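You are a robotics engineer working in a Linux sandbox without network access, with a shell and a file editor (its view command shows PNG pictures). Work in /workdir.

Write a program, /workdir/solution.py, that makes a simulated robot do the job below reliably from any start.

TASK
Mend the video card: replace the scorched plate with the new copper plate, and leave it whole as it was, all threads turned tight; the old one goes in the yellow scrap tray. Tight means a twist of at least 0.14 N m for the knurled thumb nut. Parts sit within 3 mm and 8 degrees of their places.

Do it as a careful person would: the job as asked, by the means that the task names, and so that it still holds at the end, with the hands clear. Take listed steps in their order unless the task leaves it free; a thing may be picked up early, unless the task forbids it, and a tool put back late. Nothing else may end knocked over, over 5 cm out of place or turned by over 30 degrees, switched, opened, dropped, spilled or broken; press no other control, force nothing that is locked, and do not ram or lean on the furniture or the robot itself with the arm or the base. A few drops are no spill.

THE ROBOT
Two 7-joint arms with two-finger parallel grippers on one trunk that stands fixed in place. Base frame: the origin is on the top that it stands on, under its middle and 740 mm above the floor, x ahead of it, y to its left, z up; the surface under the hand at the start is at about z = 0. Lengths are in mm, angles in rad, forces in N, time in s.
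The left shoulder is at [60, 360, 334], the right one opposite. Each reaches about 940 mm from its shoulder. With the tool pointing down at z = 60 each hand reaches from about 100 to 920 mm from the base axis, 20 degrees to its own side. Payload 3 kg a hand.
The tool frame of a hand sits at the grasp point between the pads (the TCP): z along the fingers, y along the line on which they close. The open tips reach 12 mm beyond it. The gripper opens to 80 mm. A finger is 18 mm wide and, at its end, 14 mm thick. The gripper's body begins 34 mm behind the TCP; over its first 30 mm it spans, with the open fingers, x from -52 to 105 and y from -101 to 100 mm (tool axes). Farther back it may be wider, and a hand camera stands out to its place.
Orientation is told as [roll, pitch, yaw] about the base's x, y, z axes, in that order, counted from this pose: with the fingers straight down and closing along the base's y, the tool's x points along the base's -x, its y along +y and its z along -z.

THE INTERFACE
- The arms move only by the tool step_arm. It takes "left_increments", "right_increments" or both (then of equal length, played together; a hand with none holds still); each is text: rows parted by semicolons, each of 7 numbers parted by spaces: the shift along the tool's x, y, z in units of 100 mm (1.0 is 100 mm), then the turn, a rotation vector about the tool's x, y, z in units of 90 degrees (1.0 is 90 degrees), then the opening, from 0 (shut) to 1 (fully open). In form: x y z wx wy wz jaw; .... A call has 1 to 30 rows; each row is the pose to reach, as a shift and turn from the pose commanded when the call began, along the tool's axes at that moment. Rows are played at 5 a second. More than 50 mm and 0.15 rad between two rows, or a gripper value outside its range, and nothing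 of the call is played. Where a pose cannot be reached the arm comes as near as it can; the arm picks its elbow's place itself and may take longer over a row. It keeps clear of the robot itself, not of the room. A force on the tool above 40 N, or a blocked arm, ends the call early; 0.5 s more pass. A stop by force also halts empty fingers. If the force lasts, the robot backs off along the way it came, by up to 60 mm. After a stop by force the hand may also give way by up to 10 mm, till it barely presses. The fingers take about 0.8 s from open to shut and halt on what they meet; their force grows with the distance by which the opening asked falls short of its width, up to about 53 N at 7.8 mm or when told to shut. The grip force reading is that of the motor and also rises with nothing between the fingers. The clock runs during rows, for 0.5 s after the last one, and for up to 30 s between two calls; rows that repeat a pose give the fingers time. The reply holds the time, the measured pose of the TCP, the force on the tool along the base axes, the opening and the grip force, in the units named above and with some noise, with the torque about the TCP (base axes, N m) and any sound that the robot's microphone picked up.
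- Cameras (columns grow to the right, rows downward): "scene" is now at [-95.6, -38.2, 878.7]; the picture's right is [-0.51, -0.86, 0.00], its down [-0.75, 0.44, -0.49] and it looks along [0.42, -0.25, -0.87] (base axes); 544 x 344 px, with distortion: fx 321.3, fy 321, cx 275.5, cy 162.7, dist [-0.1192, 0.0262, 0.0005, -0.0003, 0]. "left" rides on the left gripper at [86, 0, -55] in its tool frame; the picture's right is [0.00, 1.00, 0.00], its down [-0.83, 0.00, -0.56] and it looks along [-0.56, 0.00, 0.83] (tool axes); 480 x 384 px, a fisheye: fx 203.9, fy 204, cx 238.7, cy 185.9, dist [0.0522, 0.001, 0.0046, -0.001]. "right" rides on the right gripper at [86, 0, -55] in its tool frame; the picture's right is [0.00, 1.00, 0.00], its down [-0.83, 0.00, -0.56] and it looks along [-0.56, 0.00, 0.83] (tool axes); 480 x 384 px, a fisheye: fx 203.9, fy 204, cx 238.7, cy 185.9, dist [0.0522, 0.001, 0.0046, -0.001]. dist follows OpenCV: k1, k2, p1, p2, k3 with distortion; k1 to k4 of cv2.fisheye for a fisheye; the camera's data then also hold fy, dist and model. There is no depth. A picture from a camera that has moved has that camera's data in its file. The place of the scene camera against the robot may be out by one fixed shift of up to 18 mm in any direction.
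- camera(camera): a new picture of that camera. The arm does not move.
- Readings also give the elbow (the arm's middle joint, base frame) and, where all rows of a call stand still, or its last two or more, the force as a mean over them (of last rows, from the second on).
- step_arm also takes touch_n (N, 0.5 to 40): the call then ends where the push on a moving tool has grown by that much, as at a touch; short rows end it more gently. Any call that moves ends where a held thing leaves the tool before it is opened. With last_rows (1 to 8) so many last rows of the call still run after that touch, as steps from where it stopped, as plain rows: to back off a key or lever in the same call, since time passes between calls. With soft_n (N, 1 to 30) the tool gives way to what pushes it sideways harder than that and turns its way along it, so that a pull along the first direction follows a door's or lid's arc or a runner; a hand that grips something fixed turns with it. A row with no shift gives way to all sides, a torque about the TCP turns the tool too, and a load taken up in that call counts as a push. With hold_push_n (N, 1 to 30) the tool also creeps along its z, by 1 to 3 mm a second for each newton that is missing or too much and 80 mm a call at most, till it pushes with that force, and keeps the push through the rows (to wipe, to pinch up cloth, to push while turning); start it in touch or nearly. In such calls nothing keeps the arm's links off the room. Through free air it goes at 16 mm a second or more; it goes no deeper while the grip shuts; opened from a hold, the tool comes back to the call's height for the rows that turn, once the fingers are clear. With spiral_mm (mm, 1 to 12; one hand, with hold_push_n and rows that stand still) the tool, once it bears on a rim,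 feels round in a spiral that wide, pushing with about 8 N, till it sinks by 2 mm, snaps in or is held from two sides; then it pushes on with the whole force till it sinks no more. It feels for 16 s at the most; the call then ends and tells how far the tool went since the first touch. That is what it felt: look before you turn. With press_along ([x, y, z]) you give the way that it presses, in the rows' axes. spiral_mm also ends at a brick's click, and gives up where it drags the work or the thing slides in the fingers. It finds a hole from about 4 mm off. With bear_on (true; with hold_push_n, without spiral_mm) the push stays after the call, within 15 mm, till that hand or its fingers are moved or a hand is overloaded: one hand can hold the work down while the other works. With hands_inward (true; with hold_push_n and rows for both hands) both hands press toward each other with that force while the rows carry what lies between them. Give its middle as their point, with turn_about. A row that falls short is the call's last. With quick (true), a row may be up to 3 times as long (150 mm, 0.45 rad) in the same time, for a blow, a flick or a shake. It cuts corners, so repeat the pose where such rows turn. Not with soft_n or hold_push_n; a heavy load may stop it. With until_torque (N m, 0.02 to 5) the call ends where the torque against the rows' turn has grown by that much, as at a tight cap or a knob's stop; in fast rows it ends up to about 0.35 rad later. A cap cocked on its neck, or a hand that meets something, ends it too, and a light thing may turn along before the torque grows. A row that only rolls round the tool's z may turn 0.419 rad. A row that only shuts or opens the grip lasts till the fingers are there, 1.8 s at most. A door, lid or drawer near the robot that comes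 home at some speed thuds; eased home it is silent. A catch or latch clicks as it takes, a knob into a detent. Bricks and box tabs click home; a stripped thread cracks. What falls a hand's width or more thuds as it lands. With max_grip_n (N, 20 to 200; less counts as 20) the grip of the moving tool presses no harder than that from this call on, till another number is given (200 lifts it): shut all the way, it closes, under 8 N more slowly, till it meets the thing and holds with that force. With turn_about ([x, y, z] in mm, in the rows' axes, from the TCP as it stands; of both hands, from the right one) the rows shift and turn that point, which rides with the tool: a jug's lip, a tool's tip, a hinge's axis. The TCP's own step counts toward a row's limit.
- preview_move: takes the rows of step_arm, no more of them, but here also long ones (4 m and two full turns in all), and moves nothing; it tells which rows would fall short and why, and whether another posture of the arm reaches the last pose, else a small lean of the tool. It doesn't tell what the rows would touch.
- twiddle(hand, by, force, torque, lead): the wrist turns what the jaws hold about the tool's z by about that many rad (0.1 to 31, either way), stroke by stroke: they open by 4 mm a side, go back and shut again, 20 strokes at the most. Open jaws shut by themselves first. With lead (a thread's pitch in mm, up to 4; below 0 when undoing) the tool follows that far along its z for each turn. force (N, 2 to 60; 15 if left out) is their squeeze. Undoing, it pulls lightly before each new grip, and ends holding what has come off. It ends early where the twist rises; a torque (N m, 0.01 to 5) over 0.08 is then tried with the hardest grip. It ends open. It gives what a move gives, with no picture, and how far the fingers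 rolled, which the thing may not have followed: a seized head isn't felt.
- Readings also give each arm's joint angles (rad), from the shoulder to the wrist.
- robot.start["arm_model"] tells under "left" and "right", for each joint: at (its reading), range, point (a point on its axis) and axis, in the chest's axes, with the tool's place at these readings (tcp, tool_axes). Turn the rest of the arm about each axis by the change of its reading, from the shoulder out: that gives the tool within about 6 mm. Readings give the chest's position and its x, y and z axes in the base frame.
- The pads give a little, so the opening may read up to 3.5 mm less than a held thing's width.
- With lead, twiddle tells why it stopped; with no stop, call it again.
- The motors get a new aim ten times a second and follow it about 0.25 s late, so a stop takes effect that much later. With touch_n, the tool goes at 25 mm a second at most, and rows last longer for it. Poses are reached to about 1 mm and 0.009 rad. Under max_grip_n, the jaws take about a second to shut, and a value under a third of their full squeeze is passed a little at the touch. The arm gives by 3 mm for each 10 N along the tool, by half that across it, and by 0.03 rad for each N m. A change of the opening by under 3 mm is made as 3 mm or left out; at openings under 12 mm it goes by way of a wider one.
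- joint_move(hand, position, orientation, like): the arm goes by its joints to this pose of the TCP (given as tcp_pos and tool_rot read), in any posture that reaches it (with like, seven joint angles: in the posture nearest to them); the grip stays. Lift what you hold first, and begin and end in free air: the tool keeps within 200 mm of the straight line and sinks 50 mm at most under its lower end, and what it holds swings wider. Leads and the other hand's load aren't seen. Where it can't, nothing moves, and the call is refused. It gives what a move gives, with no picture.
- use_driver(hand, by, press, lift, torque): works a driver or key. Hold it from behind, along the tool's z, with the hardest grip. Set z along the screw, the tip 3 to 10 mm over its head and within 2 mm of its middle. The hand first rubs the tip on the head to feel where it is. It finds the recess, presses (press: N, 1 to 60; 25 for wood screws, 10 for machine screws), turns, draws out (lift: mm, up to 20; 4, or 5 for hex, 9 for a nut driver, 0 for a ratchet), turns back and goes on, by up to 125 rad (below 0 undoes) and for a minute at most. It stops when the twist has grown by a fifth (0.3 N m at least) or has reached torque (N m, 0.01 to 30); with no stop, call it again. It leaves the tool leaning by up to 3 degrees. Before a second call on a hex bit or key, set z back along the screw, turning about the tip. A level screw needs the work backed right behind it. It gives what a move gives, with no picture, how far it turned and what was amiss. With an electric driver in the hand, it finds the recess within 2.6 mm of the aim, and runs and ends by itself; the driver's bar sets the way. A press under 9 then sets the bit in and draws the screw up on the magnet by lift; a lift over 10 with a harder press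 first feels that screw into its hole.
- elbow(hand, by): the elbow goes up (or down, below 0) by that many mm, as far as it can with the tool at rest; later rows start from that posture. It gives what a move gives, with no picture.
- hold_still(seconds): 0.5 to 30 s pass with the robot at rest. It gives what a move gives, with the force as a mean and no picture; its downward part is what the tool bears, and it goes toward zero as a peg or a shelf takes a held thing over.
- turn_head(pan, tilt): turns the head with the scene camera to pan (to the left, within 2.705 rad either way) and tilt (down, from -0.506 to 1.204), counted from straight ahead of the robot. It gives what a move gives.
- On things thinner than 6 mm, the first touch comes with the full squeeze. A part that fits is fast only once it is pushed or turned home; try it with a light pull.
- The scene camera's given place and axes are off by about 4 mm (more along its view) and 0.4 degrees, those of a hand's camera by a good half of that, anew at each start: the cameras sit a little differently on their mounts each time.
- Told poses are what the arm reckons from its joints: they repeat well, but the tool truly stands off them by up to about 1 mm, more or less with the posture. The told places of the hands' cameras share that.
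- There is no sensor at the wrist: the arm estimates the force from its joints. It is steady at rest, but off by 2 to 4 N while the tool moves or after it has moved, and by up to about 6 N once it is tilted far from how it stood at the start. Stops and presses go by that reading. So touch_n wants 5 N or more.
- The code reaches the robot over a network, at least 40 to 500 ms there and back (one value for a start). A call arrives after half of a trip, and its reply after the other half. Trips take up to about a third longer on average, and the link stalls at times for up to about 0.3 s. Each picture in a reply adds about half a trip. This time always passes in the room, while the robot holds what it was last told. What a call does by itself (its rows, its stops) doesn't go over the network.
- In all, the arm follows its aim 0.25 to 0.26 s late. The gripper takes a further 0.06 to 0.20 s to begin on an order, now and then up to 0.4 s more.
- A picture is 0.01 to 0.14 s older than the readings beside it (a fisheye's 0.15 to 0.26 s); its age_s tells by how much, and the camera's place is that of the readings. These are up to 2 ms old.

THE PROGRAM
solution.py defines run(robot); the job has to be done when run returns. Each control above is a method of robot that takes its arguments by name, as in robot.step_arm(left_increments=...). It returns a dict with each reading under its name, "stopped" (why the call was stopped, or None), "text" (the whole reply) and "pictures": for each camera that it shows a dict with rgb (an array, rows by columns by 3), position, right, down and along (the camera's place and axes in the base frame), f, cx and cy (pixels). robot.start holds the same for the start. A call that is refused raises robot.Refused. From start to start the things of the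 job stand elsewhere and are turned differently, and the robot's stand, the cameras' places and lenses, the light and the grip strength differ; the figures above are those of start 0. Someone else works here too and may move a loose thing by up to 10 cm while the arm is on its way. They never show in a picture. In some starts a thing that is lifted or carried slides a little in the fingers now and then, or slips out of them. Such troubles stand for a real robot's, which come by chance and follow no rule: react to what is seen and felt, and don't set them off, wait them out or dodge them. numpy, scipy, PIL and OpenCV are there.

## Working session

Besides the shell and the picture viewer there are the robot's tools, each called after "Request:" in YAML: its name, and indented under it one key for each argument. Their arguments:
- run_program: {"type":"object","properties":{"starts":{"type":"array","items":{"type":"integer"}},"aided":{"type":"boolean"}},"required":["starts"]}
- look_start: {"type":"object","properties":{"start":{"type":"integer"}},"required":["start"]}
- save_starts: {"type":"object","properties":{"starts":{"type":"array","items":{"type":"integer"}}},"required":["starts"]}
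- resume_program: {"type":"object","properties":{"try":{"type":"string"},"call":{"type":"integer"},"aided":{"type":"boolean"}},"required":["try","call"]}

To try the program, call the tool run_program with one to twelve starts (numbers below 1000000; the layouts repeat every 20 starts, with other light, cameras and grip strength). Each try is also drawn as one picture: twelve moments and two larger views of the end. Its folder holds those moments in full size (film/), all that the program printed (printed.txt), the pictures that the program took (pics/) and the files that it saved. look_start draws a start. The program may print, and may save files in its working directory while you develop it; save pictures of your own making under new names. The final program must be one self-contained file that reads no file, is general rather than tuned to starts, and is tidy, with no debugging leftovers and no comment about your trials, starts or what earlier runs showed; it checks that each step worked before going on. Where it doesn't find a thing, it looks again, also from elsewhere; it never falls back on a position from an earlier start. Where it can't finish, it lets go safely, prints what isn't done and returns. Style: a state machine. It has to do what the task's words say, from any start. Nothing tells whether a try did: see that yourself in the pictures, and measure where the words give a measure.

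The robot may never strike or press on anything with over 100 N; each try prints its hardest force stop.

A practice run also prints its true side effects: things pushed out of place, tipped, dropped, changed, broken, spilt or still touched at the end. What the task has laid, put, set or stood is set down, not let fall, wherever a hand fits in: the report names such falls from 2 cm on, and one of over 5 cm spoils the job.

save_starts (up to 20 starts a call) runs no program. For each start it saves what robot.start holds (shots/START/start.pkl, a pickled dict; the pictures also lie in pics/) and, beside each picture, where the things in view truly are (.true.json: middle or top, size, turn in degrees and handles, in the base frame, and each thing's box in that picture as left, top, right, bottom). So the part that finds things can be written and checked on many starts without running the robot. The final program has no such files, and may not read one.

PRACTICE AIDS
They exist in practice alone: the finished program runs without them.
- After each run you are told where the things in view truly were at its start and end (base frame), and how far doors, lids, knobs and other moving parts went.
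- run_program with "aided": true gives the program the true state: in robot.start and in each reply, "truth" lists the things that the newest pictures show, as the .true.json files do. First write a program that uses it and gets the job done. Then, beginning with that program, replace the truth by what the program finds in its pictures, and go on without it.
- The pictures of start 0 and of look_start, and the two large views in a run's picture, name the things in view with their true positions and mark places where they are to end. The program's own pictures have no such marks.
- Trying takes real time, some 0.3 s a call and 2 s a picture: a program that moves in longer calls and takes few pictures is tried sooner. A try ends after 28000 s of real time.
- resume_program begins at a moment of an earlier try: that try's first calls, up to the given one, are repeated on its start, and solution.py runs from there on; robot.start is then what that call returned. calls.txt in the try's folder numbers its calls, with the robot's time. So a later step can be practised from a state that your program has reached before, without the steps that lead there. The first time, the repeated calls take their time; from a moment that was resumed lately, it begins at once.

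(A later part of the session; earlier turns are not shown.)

View /workdir/tmp/m.png

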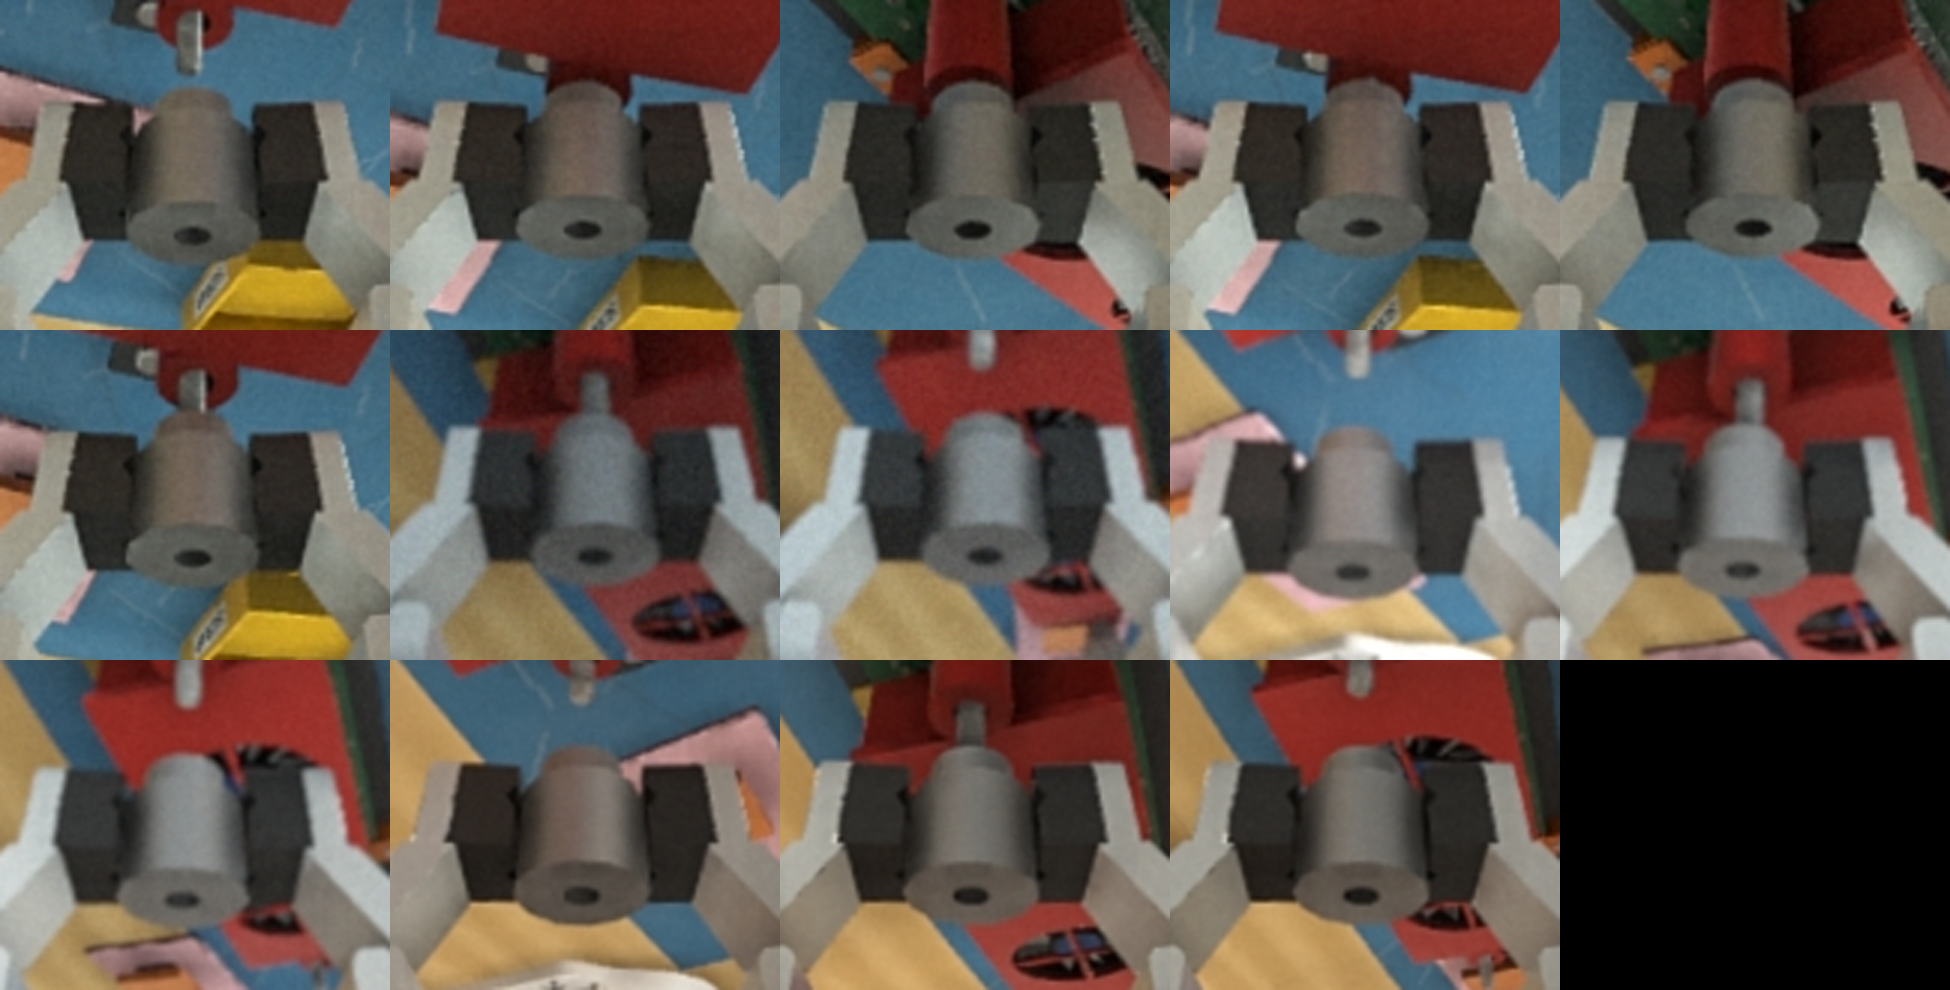

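```bash
cd /workdir && ls -la . src dev runs && cat src/10_geometry.py src/20_kinematics.py
```

```text
.:
total 60
drwxr-xr-x  9 agent agent  4096 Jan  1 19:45 .
drwxr-xr-x 22 root  root   4096 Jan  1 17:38 ..
drwxr-xr-x  2 agent agent  4096 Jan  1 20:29 dev
drwxr-xr-x  2 agent agent  4096 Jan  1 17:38 pics
drwxr-xr-x 20 agent agent  4096 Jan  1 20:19 runs
drwxr-xr-x 22 agent agent  4096 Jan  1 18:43 shots
-rw-r--r--  1 agent agent 24398 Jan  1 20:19 solution.py
drwxr-xr-x  2 agent agent  4096 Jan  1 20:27 src
drwxr-xr-x  3 agent agent  4096 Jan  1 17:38 start0
drwxr-xr-x  3 agent agent  4096 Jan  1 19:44 tmp

dev:
total 116
drwxr-xr-x 2 agent agent 4096 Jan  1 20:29 .
drwxr-xr-x 9 agent agent 4096 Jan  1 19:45 ..
-rw-r--r-- 1 agent agent 2175 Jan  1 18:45 base.py
-rw-r--r-- 1 agent agent  952 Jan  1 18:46 ex1.py
-rw-r--r-- 1 agent agent  925 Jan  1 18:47 ex2.py
-rw-r--r-- 1 agent agent 1707 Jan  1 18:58 ex3.py
-rw-r--r-- 1 agent agent 3523 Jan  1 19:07 ex4.py
-rw-r--r-- 1 agent agent 1810 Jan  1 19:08 ex5.py
-rw-r--r-- 1 agent agent 2266 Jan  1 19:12 ex6.py
-rw-r--r-- 1 agent agent 1898 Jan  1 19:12 exlib.py
-rw-r--r-- 1 agent agent  863 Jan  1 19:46 f1.py
-rw-r--r-- 1 agent agent 3567 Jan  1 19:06 kin.py
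-rw-r--r-- 1 agent agent 1189 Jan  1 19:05 kin_fit.py
-rw-r--r-- 1 agent agent  489 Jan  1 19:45 lib.py
-rw-r--r-- 1 agent agent  755 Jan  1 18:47 mont.py
-rw-r--r-- 1 agent agent 2727 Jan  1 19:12 mv.py
-rw-r--r-- 1 agent agent  799 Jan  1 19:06 t1.py
-rw-r--r-- 1 agent agent 2283 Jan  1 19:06 t2.py
-rw-r--r-- 1 agent agent 1294 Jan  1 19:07 t2lib.py
-rw-r--r-- 1 agent agent 1222 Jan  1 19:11 t3.py
-rw-r--r-- 1 agent agent 2913 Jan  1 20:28 v1.py
-rw-r--r-- 1 agent agent 1071 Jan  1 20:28 v2.py
-rw-r--r-- 1 agent agent  444 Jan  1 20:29 v3.py
-rw-r--r-- 1 agent agent 1382 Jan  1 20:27 vlib.py
-rw-r--r-- 1 agent agent 5144 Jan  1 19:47 x7.py
-rw-r--r-- 1 agent agent 1922 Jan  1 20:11 x8.py
-rw-r--r-- 1 agent agent 3784 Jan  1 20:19 x9.py
-rw-r--r-- 1 agent agent 3084 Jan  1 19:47 xlib.py

runs:
total 80
drwxr-xr-x 20 agent agent 4096 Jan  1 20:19 .
drwxr-xr-x  9 agent agent 4096 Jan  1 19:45 ..
drwxr-xr-x  3 agent agent 4096 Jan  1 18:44 002_start15
drwxr-xr-x  3 agent agent 4096 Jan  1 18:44 003_start4
drwxr-xr-x  4 agent agent 4096 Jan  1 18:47 004_start7
drwxr-xr-x  4 agent agent 4096 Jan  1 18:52 005_start7
drwxr-xr-x  4 agent agent 4096 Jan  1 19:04 006_start7
drwxr-xr-x  4 agent agent 4096 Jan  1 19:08 007_start11
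drwxr-xr-x  4 agent agent 4096 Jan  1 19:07 007_start7
drwxr-xr-x  4 agent agent 4096 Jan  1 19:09 008_start11
drwxr-xr-x  4 agent agent 4096 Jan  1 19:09 008_start7
drwxr-xr-x  4 agent agent 4096 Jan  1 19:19 009_start12
drwxr-xr-x  4 agent agent 4096 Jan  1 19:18 009_start5
drwxr-xr-x  4 agent agent 4096 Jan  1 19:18 009_start7
drwxr-xr-x  4 agent agent 4096 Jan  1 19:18 009_start8
drwxr-xr-x  4 agent agent 4096 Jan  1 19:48 010_start18
drwxr-xr-x  4 agent agent 4096 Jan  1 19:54 010_start27
drwxr-xr-x  4 agent agent 4096 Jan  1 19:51 010_start32
drwxr-xr-x  4 agent agent 4096 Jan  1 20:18 011_start32
drwxr-xr-x  4 agent agent 4096 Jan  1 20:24 012_start32

src:
total 44
drwxr-xr-x 2 agent agent 4096 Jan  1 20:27 .
drwxr-xr-x 9 agent agent 4096 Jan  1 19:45 ..
-rw-r--r-- 1 agent agent 2471 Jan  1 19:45 10_geometry.py
-rw-r--r-- 1 agent agent 5973 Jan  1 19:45 20_kinematics.py
-rw-r--r-- 1 agent agent 5463 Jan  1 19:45 30_planner.py
-rw-r--r-- 1 agent agent 3623 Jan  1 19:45 40_arm.py
-rw-r--r-- 1 agent agent 9712 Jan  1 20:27 50_vision.py
"""Mends a video card: swaps the scorched plate under its cooler for the new copper plate.

Lengths are in mm, angles in rad, forces in N. A pose is a 4 x 4 matrix in the base frame.
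"""
import math

import cv2
import numpy as np
from scipy.sparse.csgraph import dijkstra
from scipy.spatial.transform import Rotation

# ----------------------------------------------------------------------------- geometry

FINGERS_DOWN = np.diag([-1.0, 1.0, -1.0, 1.0])
inv = np.linalg.inv
norm = np.linalg.norm


def wrap(angle, period=2 * math.pi):
    return (angle + period / 2) % period - period / 2


def pose(position=(0, 0, 0), turn=(0, 0, 0)):
    matrix = np.eye(4)
    matrix[:3, :3] = Rotation.from_rotvec(np.asarray(turn, float)).as_matrix()
    matrix[:3, 3] = position
    return matrix


def level(x, y, z=0.0, yaw=0.0):
    return pose((x, y, z), (0, 0, yaw))


def shifted(matrix, x=0.0, y=0.0, z=0.0):
    return level(x, y, z) @ matrix


def at_height(matrix, z):
    return shifted(matrix, z=z - matrix[2, 3])


def yaw_of(matrix):
    return math.atan2(matrix[1, 0], matrix[0, 0])


def tilt_of(matrix):
    return math.acos(min(1.0, abs(matrix[2, 2])))


def turn_of(matrix):
    return Rotation.from_matrix(matrix[:3, :3]).as_rotvec()


def carry(matrix, points):
    """Points given in the frame of a pose, in the frame that the pose is given in."""
    return np.asarray(points, float) @ matrix[:3, :3].T + matrix[:3, 3]


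def gap(a, b):
    """Distance and angle between two poses."""
    between = inv(a) @ b
    return norm(between[:3, 3]), norm(turn_of(between))


def blend(a, b, share):
    between = inv(a) @ b
    return a @ pose(between[:3, 3] * share, turn_of(between) * share)


def densify(path, step, turn_step):
    """The poses after the first along a path, no more than a step apart."""
    poses = []
    for a, b in zip(path, path[1:]):
        distance, angle = gap(a, b)
        count = max(1, math.ceil(distance / step - 1e-6), math.ceil(angle / turn_step - 1e-6))
        poses += [blend(a, b, i / count) for i in range(1, count + 1)]
    return poses


class Box:
    """A solid block, given by the pose of its middle and its size."""

    def __init__(self, middle, size):
        self.to_box = inv(middle)
        self.half = np.array(size, float) / 2

    def distance(self, points):
        beyond = np.abs(carry(self.to_box, points)) - self.half
        return norm(np.maximum(beyond, 0), axis=-1) + np.minimum(beyond.max(-1), 0)


# ----------------------------------------------------------------------------- the robot's shape

SIDE = {'right': 1.0, 'left': -1.0}
JOINT_OFFSETS = [(0, 0, 0), (0, 0, -1), (0, 316, 1), (82.5, 0, 1), (-82.5, 384, -1), (0, 0, 1), (88, 0, 1)]
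TOOL_LENGTH = 207.0
JOINT_LOW = np.array([-2.862, -1.728, -2.862, 0.105, -2.862, -0.576, -3.648])
JOINT_HIGH = np.array([2.862, 1.728, 2.862, 3.037, 2.862, 3.124, 2.077])

# Balls (x, y, z, radius) that cover each link in its own frame; the last frame is the tool's.
LINK_BALLS = [
    [(0, -80, 0, 58), (0, -30, 0, 60), (0, -10, -60, 58), (0, 0, -120, 58), (0, 0, -170, 58)],
    [(0, 0, 30, 60), (0, 0, 80, 58), (0, -60, 15, 58), (0, -120, 0, 58), (0, -170, 0, 58)],
    [(0, 0, -60, 55), (0, 0, -100, 58), (40, 25, -35, 55), (82, 60, 0, 55), (82, 20, 0, 55)],
    [(0, 0, 20, 55), (0, 0, 60, 55), (-40, 35, 25, 55), (-82, 95, 0, 58), (-82, 60, 0, 55)],
    [(0, 0, -220, 58), (0, 45, -180, 48), (0, 75, -135, 35), (0, 85, -95, 35), (0, 90, -55, 38),
     (0, 55, 0, 50), (0, 80, 0, 50)],
    [(0, 0, 0, 50), (0, 0, -15, 48), (45, 15, 0, 50), (88, 35, 0, 48), (88, -10, 0, 48)],
    [],
    [(0, 0, -130, 46), (86, 0, -58, 24), (70, 0, -90, 18), (45, 0, -115, 22)]
    + [(0, y, z, 31) for y in (-72, -36, 0, 36, 72) for z in (-82, -65)],
]
BALL_LINK = np.array([link for link, balls in enumerate(LINK_BALLS) for _ in balls])
BALL_CENTRE = np.array([ball[:3] for balls in LINK_BALLS for ball in balls], float)
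BALL_RADIUS = np.array([ball[3] for balls in LINK_BALLS for ball in balls], float)


def other(hand):
    return 'left' if hand == 'right' else 'right'


def shoulder(hand):
    return np.array([60.0, -360.0 * SIDE[hand], 334.0])


def about_z(angle):
    cos, sin = np.cos(angle), np.sin(angle)
    matrix = np.zeros(np.shape(angle) + (3, 3))
    matrix[..., 0, 0], matrix[..., 0, 1], matrix[..., 1, 0], matrix[..., 1, 1] = cos, -sin, sin, cos
    matrix[..., 2, 2] = 1
    return matrix


def about_x(quarters):
    return np.array([[1.0, 0, 0], [0, 1 - abs(quarters), -quarters], [0, quarters, 1 - abs(quarters)]])


def joint_signs(hand):
    side = SIDE[hand]
    return np.array([side, 1, side, -1, side, -1, side])


def link_frames(hand, joints):
    """Origins and axes of the seven links and the tool, for any array of postures."""
    angles = np.asarray(joints, float) * joint_signs(hand) + [0, 0, 0, 0, 0, math.pi, math.pi]
    origin = np.broadcast_to(shoulder(hand), angles.shape[:-1] + (3,))
    rotation = np.eye(3)
    origins, rotations = [], []
    for index, (across, along, quarters) in enumerate(JOINT_OFFSETS):
        origin = origin + rotation @ np.array([across, -along * quarters, 0.0])
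        rotation = rotation @ about_x(quarters) @ about_z(angles[..., index])
        origins.append(origin)
        rotations.append(rotation)
    origins.append(origin + rotation[..., 2] * TOOL_LENGTH)
    return np.stack(origins, -2), np.stack(rotations + [rotation], -3)


def tool_pose(hand, joints):
    origins, rotations = link_frames(hand, joints)
    matrix = level(*origins[-1])
    matrix[:3, :3] = rotations[-1]
    return matrix


def ball_centres(origins, rotations):
    return origins[..., BALL_LINK, :] + (rotations[..., BALL_LINK, :, :] * BALL_CENTRE[:, None, :]).sum(-1)


def postures_at(hand, tool, wrist_step=0.04):
    """The arm's postures that give a tool pose, swept over the last joint's range."""
    side = SIDE[hand]
    q7 = np.arange(JOINT_LOW[6], JOINT_HIGH[6], wrist_step)
    wrist = tool[:3, :3] @ about_z(-side * (q7 + math.pi)) @ about_x(-1)
    wrist_point = tool[:3, 3] - tool[:3, 2] * TOOL_LENGTH - 88 * wrist[..., 0]
    back = np.einsum('nij,ni->nj', wrist, shoulder(hand) - wrist_point)
    upper, fore = math.hypot(316, 82.5), math.hypot(384, 82.5)
    cosine = (upper ** 2 + fore ** 2 - (back * back).sum(-1)) / (2 * upper * fore)
    q4 = math.pi + math.atan2(82.5, 316) + math.atan2(82.5, 384) - np.arccos(np.clip(cosine, -1, 1))
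    across = 82.5 - 82.5 * np.cos(q4) + 316 * np.sin(q4)
    along = -384 - 316 * np.cos(q4) - 82.5 * np.sin(q4)
    sine = back[:, 2] / across
    exists = (np.abs(cosine) < 1) & (np.abs(sine) < 1)
    first = np.arcsin(np.clip(sine, -1, 1))
    found = []
    for q5 in (first, wrap(math.pi - first)):
        q6 = np.arctan2(along, across * np.cos(q5)) - np.arctan2(back[:, 1], back[:, 0])
        rest = wrist @ about_z(-q6) @ about_x(-1) @ about_z(-q5) @ about_x(1) @ about_z(q4) @ about_x(-1)
        q2 = np.arccos(np.clip(rest[:, 2, 2], -1, 1))
        for sign in (1, -1):
            q1 = np.arctan2(sign * rest[:, 1, 2], sign * rest[:, 0, 2])
            q3 = np.arctan2(sign * rest[:, 2, 1], -sign * rest[:, 2, 0])
            bend = wrap(math.pi - q6 - 1.27) + 1.27
            found.append(np.stack([side * q1, sign * q2, side * q3, q4, side * q5, bend, q7], -1)[exists])
    found = np.concatenate(found)
    return found[((found > JOINT_LOW) & (found < JOINT_HIGH)).all(-1)]


def follow(hand, postures, tools):
    """How postures go on along close tool poses with the least joint motion; nan where they can't."""
    joints = np.array(postures, float)
    course = []
    for tool in tools:
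        for _ in range(2):
            origins, rotations = link_frames(hand, joints)
            twist = tool[:3, :3] @ rotations[:, -1].transpose(0, 2, 1)
            turn = (twist[:, [2, 0, 1], [1, 2, 0]] - twist[:, [1, 2, 0], [2, 0, 1]]) / 2
            error = np.concatenate([(tool[:3, 3] - origins[:, -1]) / 1000, turn], -1)
            axes = rotations[:, :7, :, 2] * joint_signs(hand)[:, None]
            jacobian = np.concatenate([np.cross(axes, origins[:, -1:] - origins[:, :7]) / 1000, axes], -1)
            square = jacobian.transpose(0, 2, 1) @ jacobian + 1e-5 * np.eye(6)
            joints = joints + (jacobian @ np.linalg.solve(square, error[..., None]))[..., 0]
        course.append(np.where(norm(error[:, :3], axis=-1, keepdims=True) < 0.008, joints, np.nan))
    return np.stack(course, 1)
```

```bash
cd /workdir && cat src/30_planner.py src/40_arm.py
```

```text
# ----------------------------------------------------------------------------- keeping clear

SELF_MARGIN = 12.0
BASE_KEEP_OUT = 98.0
MAST_BAR = Box(level(-16, 0, 95), (178, 54, 18))
BASE_FEET = [Box(level(10, y, 40), (210, 190, 80)) for y in (-360, 360)]
NEAR_BALLS, FAR_BALLS = BALL_LINK <= 2, BALL_LINK >= 4
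SELF_PAIRS = (BALL_LINK[NEAR_BALLS, None] < 2) | (BALL_LINK[FAR_BALLS] > 4)


def distances(a, b):
    square = (a * a).sum(-1)[..., :, None] + (b * b).sum(-1)[..., None, :] - 2 * a @ np.swapaxes(b, -1, -2)
    return np.sqrt(np.maximum(square, 0))


def mast_distance(points):
    x, y, z = np.moveaxis(points, -1, 0)
    radius = np.hypot(x, y)
    foot = np.hypot(np.maximum(radius - 50, 0), np.maximum(z - 48, 0))
    neck = np.hypot(np.maximum(radius - 40, 0), np.maximum(z - 120, 0))
    pole = np.hypot(x + 0.22 * np.maximum(z - 100, 0), y) - 28
    return np.minimum(np.minimum(foot, neck), np.minimum(pole, MAST_BAR.distance(points)))


class Room:
    """What the arms keep clear of: the robot itself, the table and the things seen on it."""

    def __init__(self):
        self.solids = {}
        self.joints = {}

    def slack(self, hand, joints):
        """By how many mm postures are clear of everything, beyond the margins."""
        joints = np.asarray(joints, float)
        lost = np.isnan(joints).any(-1)
        origins, rotations = link_frames(hand, np.nan_to_num(joints))
        balls = ball_centres(origins, rotations)
        far, radius = balls[..., FAR_BALLS, :], BALL_RADIUS[FAR_BALLS]
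        moving, moving_radius = balls[..., BALL_LINK >= 2, :], BALL_RADIUS[BALL_LINK >= 2]
        own = distances(balls[..., NEAR_BALLS, :], far) - BALL_RADIUS[NEAR_BALLS, None] - radius
        partner = ball_centres(*link_frames(other(hand), self.joints[other(hand)]))
        parts = [
            200 * np.minimum(joints - JOINT_LOW, JOINT_HIGH - joints) - 8,
            100 * (joints[..., 3:4] - 0.5),
            own[..., SELF_PAIRS] - SELF_MARGIN,
            (distances(moving, partner) - BALL_RADIUS).min(-1) - moving_radius - 25,
            mast_distance(moving) - moving_radius - 10,
            4 * (moving[..., 2] - moving_radius - 35),
            4 * (origins[..., -1, 2:] - 8),
        ]
        for side in SIDE:
            column = norm(far[..., :2] - shoulder(side)[:2], axis=-1) - BASE_KEEP_OUT
            parts.append(np.maximum(column, far[..., 2] - 190) - radius)
        parts += [foot.distance(far) - radius - 20 for foot in BASE_FEET]
        parts += [solid.distance(moving) - moving_radius for solid in self.solids.values()]
        return np.where(lost, -1000.0, np.concatenate(parts, -1).min(-1))

    def starts_for(self, hand, path, most=60):
        """Postures at a path's start that can follow it, with their least slack on the way."""
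        postures = postures_at(hand, path[0])
        slack = self.slack(hand, postures)
        postures, slack = postures[slack > 0], slack[slack > 0]
        keep = np.unique(np.linspace(0, len(postures) - 1, min(most, len(postures))).astype(int))
        postures, slack = postures[keep], slack[keep]
        if len(postures) and len(path) > 1:
            course = follow(hand, postures, densify(path, 25, 0.25))
            slack = np.minimum(slack, self.slack(hand, course).min(-1))
        return postures[slack > 0], slack[slack > 0]

    def free_between(self, hand, a, b):
        span = np.abs(b - a).max()
        share = np.linspace(0, 1, 3 + int(span / 0.04))
        slack = self.slack(hand, a + share[:, None] * (b - a))
        near_ends = np.minimum(min(slack[0] - 2, 0) + 40 * span * share,
                               min(slack[-1] - 2, 0) + 40 * span * (1 - share))
        return (slack >= np.minimum(near_ends, 15)).all()

    def route(self, hand, start, goal, seed=0):
        """Postures that lead from one to another by straight joint moves, or None."""
        if seed == 0 and self.free_between(hand, start, goal):
            return [goal]
        chance = np.random.default_rng(seed)
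        nodes = [start, goal]
        for end in (start, goal):
            tool = tool_pose(hand, end)
            nodes += list(follow(hand, [end], [shifted(tool, z=30 * i) for i in range(1, 11)])[0, 1::2])
        anchors = np.array([node for node in nodes if not np.isnan(node).any()])
        for spread in (0.15, 0.4, 0.8):
            a, b = anchors[chance.integers(len(anchors), size=(2, 200))]
            samples = a + chance.random(a.shape) * (b - a) + chance.normal(0, spread, a.shape)
            nodes += list(samples[self.slack(hand, samples) > 20][:60])
        nodes = np.array(nodes)
        nodes = nodes[(self.slack(hand, nodes) > 0) | (np.arange(len(nodes)) < 2)]
        cost = np.abs(nodes[:, None] - nodes).max(-1) + 0.3 * norm(nodes[:, None] - nodes, axis=-1) + 0.5
        cost[0, 1] = 0
        free = set()
        for _ in range(1500):
            before = dijkstra(cost, indices=0, return_predecessors=True)[1]
            if before[1] < 0:
                return None
            chain = [1]
            while chain[0] != 0:
                chain.insert(0, before[chain[0]])
            for i, j in zip(chain, chain[1:]):
                if (i, j) not in free and not self.free_between(hand, nodes[i], nodes[j]):
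                    cost[i, j] = cost[j, i] = 0
                    break
                free.add((i, j))
            else:
                return list(nodes[chain[1:]])
        return None


# ----------------------------------------------------------------------------- moving an arm

class Trouble(Exception):
    """A step did not work out; the job looks again and tries anew."""


def row_text(start, tool, jaw):
    step = inv(start) @ tool
    return ' '.join('%.5f' % value for value in (*step[:3, 3] / 100, *turn_of(step) / (math.pi / 2), jaw))


class Arm:
    """One arm: its readings, the pose it was last told, and its moves."""

    def __init__(self, robot, hand, room):
        self.robot, self.hand, self.room = robot, hand, room
        self.take(robot.start)
        self.aim = self.tool.copy()
        self.jaw = min(1.0, self.width / 80)

    def take(self, reply):
        def reading(name):
            return np.array(reply[f'{self.hand}_{name}'], float)

        self.reply, self.stopped = reply, reply['stopped']
        self.tool = pose(reading('tcp_pos'), Rotation.from_euler('xyz', reading('tool_rot')).as_rotvec()) @ FINGERS_DOWN
        self.force = reading('mean force' if f'{self.hand}_mean force' in reply else 'force')
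        self.twist = reading('moment')[2]
        self.width = float(reading('grip_width'))
        self.joints = self.room.joints[self.hand] = reading('joint angles')

    def play(self, rows, **options):
        """Plays (pose, opening) rows; tells whether the arm got to the last one."""
        for first in range(0, len(rows), 30):
            part = rows[first:first + 30]
            text = '; '.join(row_text(self.aim, tool, jaw) for tool, jaw in part)
            self.take(self.robot.step_arm(**{self.hand + '_increments': text}, **options))
            self.aim, self.jaw = part[-1]
            distance, angle = gap(self.aim, self.tool)
            if self.stopped or distance > 6 or angle > 0.06:
                self.aim = self.tool.copy()
                return False
        return True

    def move(self, *path, speed=150.0, jaw=None, rest=0, **options):
        jaw = self.jaw if jaw is None else jaw
        tools = densify([self.aim, *path], speed / 5, 0.14)
        return self.play([(tool, jaw) for tool in tools + tools[-1:] * rest], **options)

    def can_move(self, *path):
        rows = densify([self.aim, *path], 400, 1.5)
        text = '; '.join(row_text(self.aim, tool, self.jaw) for tool in rows)
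        return self.robot.preview_move(**{self.hand + '_increments': text})['text']

    def hop(self, joints):
        tool = tool_pose(self.hand, joints)
        angles = Rotation.from_matrix((tool @ FINGERS_DOWN)[:3, :3]).as_euler('xyz')
        try:
            self.take(self.robot.joint_move(hand=self.hand, position=tool[:3, 3].tolist(),
                                            orientation=angles.tolist(), like=joints.tolist()))
        except self.robot.Refused as refusal:
            trace('refused', refusal)
            return False
        arrived = not self.stopped and gap(tool, self.tool)[0] < 6
        self.aim = tool if arrived else self.tool.copy()
        return arrived

    def travel(self, goal):
        """Goes to a posture through free air; tells whether it got there."""
        for seed in range(3):
            route = self.room.route(self.hand, self.joints, goal, seed)
            if route is None:
                continue
            hops = []
            for a, b in zip([self.joints] + route, route):
                count = max(1, math.ceil(np.abs((b - a) * [1, 1, 1, 1, 0.7, 0.7, 0.2]).max() / 1.0))
                hops += [a + (b - a) * i / count for i in range(1, count + 1)]
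            if all(self.hop(joints) for joints in hops):
                return True
        return False
```

```bash
cd /workdir && cat src/50_vision.py dev/lib.py dev/vlib.py dev/v1.py
```

```text
# ----------------------------------------------------------------------------- seeing

HAND_CAMERA = np.array([86.0, 0.0, -55.0])


class View:
    """A picture with its camera's model. A hand's view also knows the tool's pose and the opening."""

    def __init__(self, picture, lens_shift=np.zeros(6), tool=None, width=80.0):
        self.told = level(*picture['position'])
        axes = np.array([picture['right'], picture['down'], picture['along']], float).T
        self.told[:3, :3] = Rotation.from_matrix(axes).as_matrix()
        self.focal = np.array([picture['f'], picture.get('fy', picture['f'])], float)
        self.centre = np.array([picture['cx'], picture['cy']], float)
        self.dist = np.array(picture['dist'], float)
        self.fisheye = picture['model'] == 'fisheye'
        self.tool, self.width = tool, width
        self.rgb = cv2.GaussianBlur(np.asarray(picture['rgb'], np.float32), (0, 0), 0.7)
        self.hue, self.saturation, self.value = cv2.split(cv2.cvtColor(self.rgb, cv2.COLOR_RGB2HSV))
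        self.correct(lens_shift)

    def correct(self, lens_shift):
        self.camera = self.told @ pose(lens_shift[:3], lens_shift[3:])
        self.eye = self.camera[:3, 3]

    def bend(self, radius):
        """The lens's factor on an angle from the axis (fisheye) or on its tangent."""
        terms = self.dist if self.fisheye else self.dist[[0, 1, 4]]
        return 1 + sum(k * radius ** (2 * i + 2) for i, k in enumerate(terms))

    def project(self, points):
        local = (np.asarray(points, float) - self.eye) @ self.camera[:3, :3]
        sideways = norm(local[..., :2], axis=-1, keepdims=True) + 1e-9
        angle = np.arctan2(sideways, local[..., 2:])
        radius = angle if self.fisheye else np.tan(np.minimum(angle, 1.0))
        return local[..., :2] / sideways * radius * self.bend(radius) * self.focal + self.centre

    def on_plane(self, pixels, z):
        flat = (np.asarray(pixels, float) - self.centre) / self.focal
        radius = bent = norm(flat, axis=-1, keepdims=True) + 1e-9
        for _ in range(10):
            radius = bent / self.bend(radius)
        angle = radius if self.fisheye else np.arctan(radius)
        ray = np.concatenate([flat / bent * np.sin(angle), np.cos(angle)], -1) @ self.camera[:3, :3].T
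        return self.eye + ray * (self.eye[2] - z) / np.maximum(-ray[..., 2:], 0.02)

    def shows(self, points):
        """Which points lie in the picture and are not hidden by the camera's own hand."""
        pixels = self.project(points)
        shown = ((pixels > 3) & (pixels < np.array(self.rgb.shape[1::-1]) - 4)).all(-1)
        if self.tool is None:
            return shown
        shown &= norm(pixels - self.centre, axis=-1) < 228
        ray = carry(inv(self.tool), points) - HAND_CAMERA
        shown &= ray[..., 2] > -0.37 * ray[..., 0]
        for x in (11, 0, -11):
            share = (x - HAND_CAMERA[0]) / np.minimum(ray[..., 0], -1e-6)
            y, z = np.abs(share * ray[..., 1]) - self.width / 2, HAND_CAMERA[2] + share * ray[..., 2]
            shown &= ~((share < 1.05) & (z < 15) & (y > -3) & (y < 26 - 0.6 * z))
        return shown

    def sample(self, image, pixels):
        grid = np.asarray(pixels, np.float32).reshape(-1, 2)
        rows = np.resize(grid, (len(grid) // 1024 + 1, 1024, 2))
        values = cv2.remap(np.asarray(image, np.float32), rows, None, cv2.INTER_LINEAR, borderMode=cv2.BORDER_REPLICATE)
        return values.ravel()[:len(grid)].reshape(np.shape(pixels)[:-1])

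    def share_of(self, colour, points):
        """The share of the shown points that have a colour; 0 where few are shown."""
        shown = self.shows(points)
        if shown.mean() < 0.25:
            return 0.0
        return float(self.sample(colour(self), self.project(points[shown])).mean())


def hue_within(view, middle, spread):
    return np.abs(wrap(view.hue - middle, 360)) < spread


def red(view):
    return hue_within(view, 358, 13) & (view.saturation > 0.42) & (view.value > 35)


def copper(view):
    return hue_within(view, 23, 10) & (view.saturation > 0.5) & (view.value > 70)


def yellow(view):
    return hue_within(view, 44, 10) & (view.saturation > 0.72) & (view.value > 45)


def blue(view):
    return hue_within(view, 205, 22) & (view.saturation > 0.25) & (view.value > 25)


def redness(view):
    return view.rgb[..., 0] - view.rgb[..., 1]


def warmth(view):
    return view.rgb[..., 0] - view.rgb[..., 2]


def yellowness(view):
    return (view.rgb[..., 0] + view.rgb[..., 1]) / 2 - 2 * view.rgb[..., 2]


def whiteness(view):
    return view.rgb.min(-1)


def rectangle(length, width, spacing):
    """Points round a rectangle, its corners left out, with their outward normals."""
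    rim = []
    for normal, reach, span in (((1, 0), length, width), ((-1, 0), length, width),
                                ((0, 1), width, length), ((0, -1), width, length)):
        for along in np.linspace(-span / 2, span / 2, round(span / spacing) + 2)[1:-1]:
            rim.append((normal[0] * reach / 2 + normal[1] * along, normal[1] * reach / 2 + normal[0] * along, *normal))
    return np.array(rim)


def circle(x, radius, count, outward=1):
    angles = (np.arange(count) + 0.5) * 2 * math.pi / count
    cos, sin = np.cos(angles), np.sin(angles)
    return np.stack([x + radius * cos, radius * sin, outward * cos, outward * sin], -1)


def wall(rim, top, foot):
    """Outline rows (x, y, normal x, normal y, top, foot) of an upright wall."""
    return np.column_stack([rim, np.tile([top, foot], (len(rim), 1))])


def outline_seen(outline, place, view):
    """An outline's points as a view sees them: a wall that faces the camera ends at its foot."""
    eye = carry(inv(place), view.eye)
    facing = ((eye[:2] - outline[:, :2]) * outline[:, 2:4]).sum(-1) > 0
    points = np.column_stack([outline[:, :2], np.where(facing, outline[:, 5], outline[:, 4])])
    normals = np.column_stack([outline[:, 2:4], np.zeros(len(outline))])
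    shown = view.shows(carry(place, points))
    return points[shown], normals[shown]


def find_edges(view, image, place, points, normals, reach):
    """Where the image falls off across an outline: pixels, their normals and the strength there."""
    pixels = view.project(carry(place, points))
    along = view.project(carry(place, points + 0.1 * np.cross(normals, (0, 0, 1)))) - pixels
    across = along[:, ::-1] * (1, -1) / (norm(along, axis=-1, keepdims=True) + 1e-9)
    outward = view.project(carry(place, points + 0.1 * normals)) - pixels
    across *= np.where((across * outward).sum(-1, keepdims=True) < 0, -1, 1)
    width = np.clip(reach * view.focal[0] / norm(carry(place, points) - view.eye, axis=-1), 2, 30)[:, None]
    steps = np.arange(-math.ceil(width.max()) - 1.5, math.ceil(width.max()) + 2, 0.5)
    line = pixels[:, None] + steps[:, None] * across[:, None]
    profile = sum(view.sample(image, line + side * across[:, None, ::-1] * (1, -1)) for side in (-1, 0, 1)) / 3
    fall, steps = profile[:, :-4] - profile[:, 4:], steps[2:-2]
    best = np.clip((fall * np.exp(-(steps / width) ** 2 / 2) * (np.abs(steps) <= width)).argmax(1), 1, len(steps) - 2)
    before, peak, after = (fall[np.arange(len(best)), best + i] for i in (-1, 0, 1))
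    offset = steps[best] + 0.5 * np.clip((after - before) / np.maximum(4 * peak - 2 * before - 2 * after, 1e-3), -1, 1)
    return pixels + offset[:, None] * across, across, peak


LYING_FLAT = (30, 30, 1e-3, 1e-5, 1e-5, 0.5)
ANY_POSE = (30, 30, 30, 0.3, 0.3, 0.5)
LENS_SPREAD = (3, 3, 3, 0.005, 0.005, 0.005)


def fit_outline(views, outline, channel, place, spread=LYING_FLAT, reach=8.0, calibrate=False):
    """Moves an outline onto the edges in views. Gives its pose and the share of it that lies on edges.

    With calibrate, the views' camera is corrected as well, and the correction is given third.
    """
    images = [channel(view) for view in views]
    spread = np.array(tuple(spread) + (LENS_SPREAD if calibrate else ()), float)
    change, start = np.zeros(len(spread)), place

    def placed(values):
        for view in views if calibrate else ():
            view.correct(values[6:])
        return start @ pose(values[:3], values[3:6])

    def misses(values):
        trial = placed(values)
        return np.concatenate([((view.project(carry(trial, points)) - pixels) * across).sum(-1)
                               for view, points, pixels, across, _ in found])

    for window in (reach, reach, reach / 2, reach / 4, 1.0, 0.7):
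        place, found = placed(change), []
        for view, image in zip(views, images):
            points, normals = outline_seen(outline, place, view)
            if len(points) >= 0.2 * len(outline):
                found.append((view, points, *find_edges(view, image, place, points, normals, window)))
        if not found:
            return (place, 0.0, change[6:]) if calibrate else (place, 0.0)
        strength = np.concatenate([item[4] for item in found])
        trust = np.clip(strength / max(12.0, 0.6 * np.median(strength)), 0, 1) ** 2
        miss = misses(change)
        slope = np.stack([misses(change + 1e-4 * unit) - miss for unit in np.eye(len(change))], -1) / 1e-4 * spread
        step = np.zeros(len(change))
        for scale in np.geomspace(max(0.6, window), 0.6, 6):
            weight = trust / (1 + ((miss + slope @ step) / scale) ** 2) ** 2 / scale ** 2
            step = -np.linalg.solve(slope.T * weight @ slope + np.eye(len(step)), slope.T * weight @ miss + change / spread)
        change = change + step * spread
    quality = float(((np.abs(misses(change)) < 1.0) & (trust > 0.2)).mean())
    return (placed(change), quality, change[6:]) if calibrate else (placed(change), quality)


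import glob,sys,json,pickle,time
for _f in sorted(glob.glob('/workdir/src/*.py')):
    exec(compile(open(_f).read(),_f,'exec'))
np.set_printoptions(linewidth=200,suppress=True,precision=2)
def trace(*a): pass
LEAF={15:None,16:None}
def layout(i):
    T=[]
    for f in glob.glob(f'/workdir/shots/{i}/pics/*.true.json'): T+=json.load(open(f))['things']
    out={}
    for t in T:
        if 'centre' in t: out.setdefault(t['name'],level(*t['centre'],math.radians(t['yaw'])))
    return out
exec(open('/workdir/dev/lib.py').read())
def mount():
    s=pickle.load(open('/workdir/shots/0/start.pkl','rb'))
    t=pose(s['right_tcp_pos'],Rotation.from_euler('xyz',s['right_tool_rot']).as_rotvec())@FINGERS_DOWN
    return inv(t)@View(s['pictures']['right']).told
MOUNT=mount()
def load(run,width=80):
    out=[]
    for l in pickle.load(open(f'/workdir/runs/{run}/log.pkl','rb')):
        p=l[2]['pictures'][l[1]]; v=View(p,width=width)
        if l[1]!='scene': v.tool=v.told@inv(MOUNT)
        v.tag=l[0]; v.raw=p['rgb']; tr=l[2].get('truth'); v.truth=tr if tr is None or isinstance(tr,list) else tr['things']
        out.append(v)
    return out
def draw(v,outline,place,sc=2,col=(0,255,0),im=None):
    if im is None: im=cv2.resize(v.raw[:,:,::-1],None,fx=sc,fy=sc,interpolation=cv2.INTER_CUBIC)
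    pts,_=outline_seen(outline,place,v)
    for p in v.project(carry(place,pts)): cv2.circle(im,tuple(np.round(((p+0.5)*sc-0.5)*8).astype(int)),8,col,-1,cv2.LINE_AA,3)
    return im
def sheet(ims,cols,path='/workdir/tmp/m.png'):
    h=max(a.shape[0] for a in ims); w=max(a.shape[1] for a in ims)
    ims=[cv2.copyMakeBorder(a,0,h-a.shape[0],0,w-a.shape[1],0) for a in ims]
    while len(ims)%cols: ims.append(ims[0]*0)
    cv2.imwrite(path,np.vstack([np.hstack(ims[i:i+cols]) for i in range(0,len(ims),cols)]))
def rep(m): return np.r_[m[:3,3],np.degrees(turn_of(m))].round(2)
exec(open('/workdir/dev/vlib.py').read())
def tune(V,make,par,channel,places,steps=(2,1,.5,.25)):
    def cost(o):
        tot=[]
        for v,p in zip(V,places):
            pts,n=outline_seen(o,p,v)
            if len(pts)<6: continue
            px,ac,st=find_edges(v,channel(v),p,pts,n,1.5); m=((v.project(carry(p,pts))-px)*ac).sum(-1); tot.append(np.where(st>10,np.minimum(m*m,1),1))
        return np.concatenate(tot).mean()
    for s in steps:
        for k in par: par[k]=float(min((cost(make(**{**par,k:par[k]+d*s})),par[k]+d*s) for d in (-3,-2,-1,0,1,2,3))[1])
    return par,cost(make(**par))
def SH(L,W,r,foot,efoot,th,cx):
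    rim=rectangle(L,W,4); side=rim[:,2]==0; end=~side&(np.abs(rim[:,1])>11)
    return np.vstack([wall(rim[side],0,foot),wall(rim[end],0,efoot)]+[wall(circle(x,r,24,-1),0,th) for x in (-cx,cx)])
card=level(195,70,52,-math.pi/2)
par=dict(L=158,W=58,r=22.4,foot=-11.5,efoot=-28,th=-1.5,cx=33)
if __name__=='__main__':
  V=[v for v in load('004_start7') if v.tool is not None]
  for it in range(2):
    p,q,c=fit_outline(V,SH(**par),redness,card,calibrate=True); print(rep(p),round(q,3),c*[1,1,1,1000,1000,1000])
    print(tune(V,SH,par,redness,[p]*len(V),(1,.5,.25)))
  p,q,c=fit_outline(V,SH(**par),redness,card,calibrate=True); print(rep(p),round(q,3),c*[1,1,1,1000,1000,1000])
  p2,q,c=fit_outline(V,SH(**par),redness,card,(30,30,3,.01,.01,.5),calibrate=True); print('free z',rep(p2),round(q,3),c*[1,1,1,1000,1000,1000])
  p,q,c=fit_outline(V,SH(**par),redness,card,calibrate=True)
  NUT=lambda r,z,h: np.vstack([wall(circle(0,r,24),z,z),wall(circle(0,h,8,-1),z,z)])
  for s in (-86,86):
    pn,qn=fit_outline(V,NUT(9.8,0,3),whiteness,p@level(s,0,24),(30,30,5,1e-5,1e-5,1e-5),3); print('nut',rep(inv(p)@pn),qn, tune(V,NUT,dict(r=9.8,z=0,h=3),whiteness,[pn]*len(V),(.25,.1)))
  PL=lambda L,foot: wall(rectangle(L,L,3),0,foot)
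  for ch in (warmth,redness):
   for foot in (0,-6):
    pp,qq=fit_outline(V,PL(40,foot),ch,level(172,-136,19,math.radians(-95)),reach=4); print('plate',ch.__name__,foot,rep(pp),qq,[round(fit_outline([v],PL(40,foot),ch,pp,reach=3)[1],1) for v in V])
  TR=lambda L,foot: wall(rectangle(L,L,8),0,foot)
  pt,qq=fit_outline(V,TR(104,-24),yellowness,level(316,-218,24,math.radians(-90))); print('tray',rep(pt),qq,[round(fit_outline([v],TR(104,-24),yellowness,pt,reach=3)[1],1) for v in V])
  for idx in ((6,7,10),(1,7,11),(1,7,11,0,14),(0,14)):
    p3,q,c=fit_outline([V[i] for i in idx],SH(**par),redness,card,calibrate=True); print(idx,rep(p3),round(q,3),c*[1,1,1,1000,1000,1000])
  for run in ('012_start32','011_start32'):
    W=[v for v in load(run,58) if v.tag in('at','grip','lift','held','end')]
    for i,v in enumerate(W):
        z=[t for t in v.truth if 'shroud' in t['name']][0]['foot_top_z'][1]
        p6,q6=fit_outline([v],SH(**par),redness,level(195,70,z,-math.pi/2),ANY_POSE,5); print(v.tag,rep(inv(v.tool@FINGERS_DOWN)@p6),round(q6,2))
```

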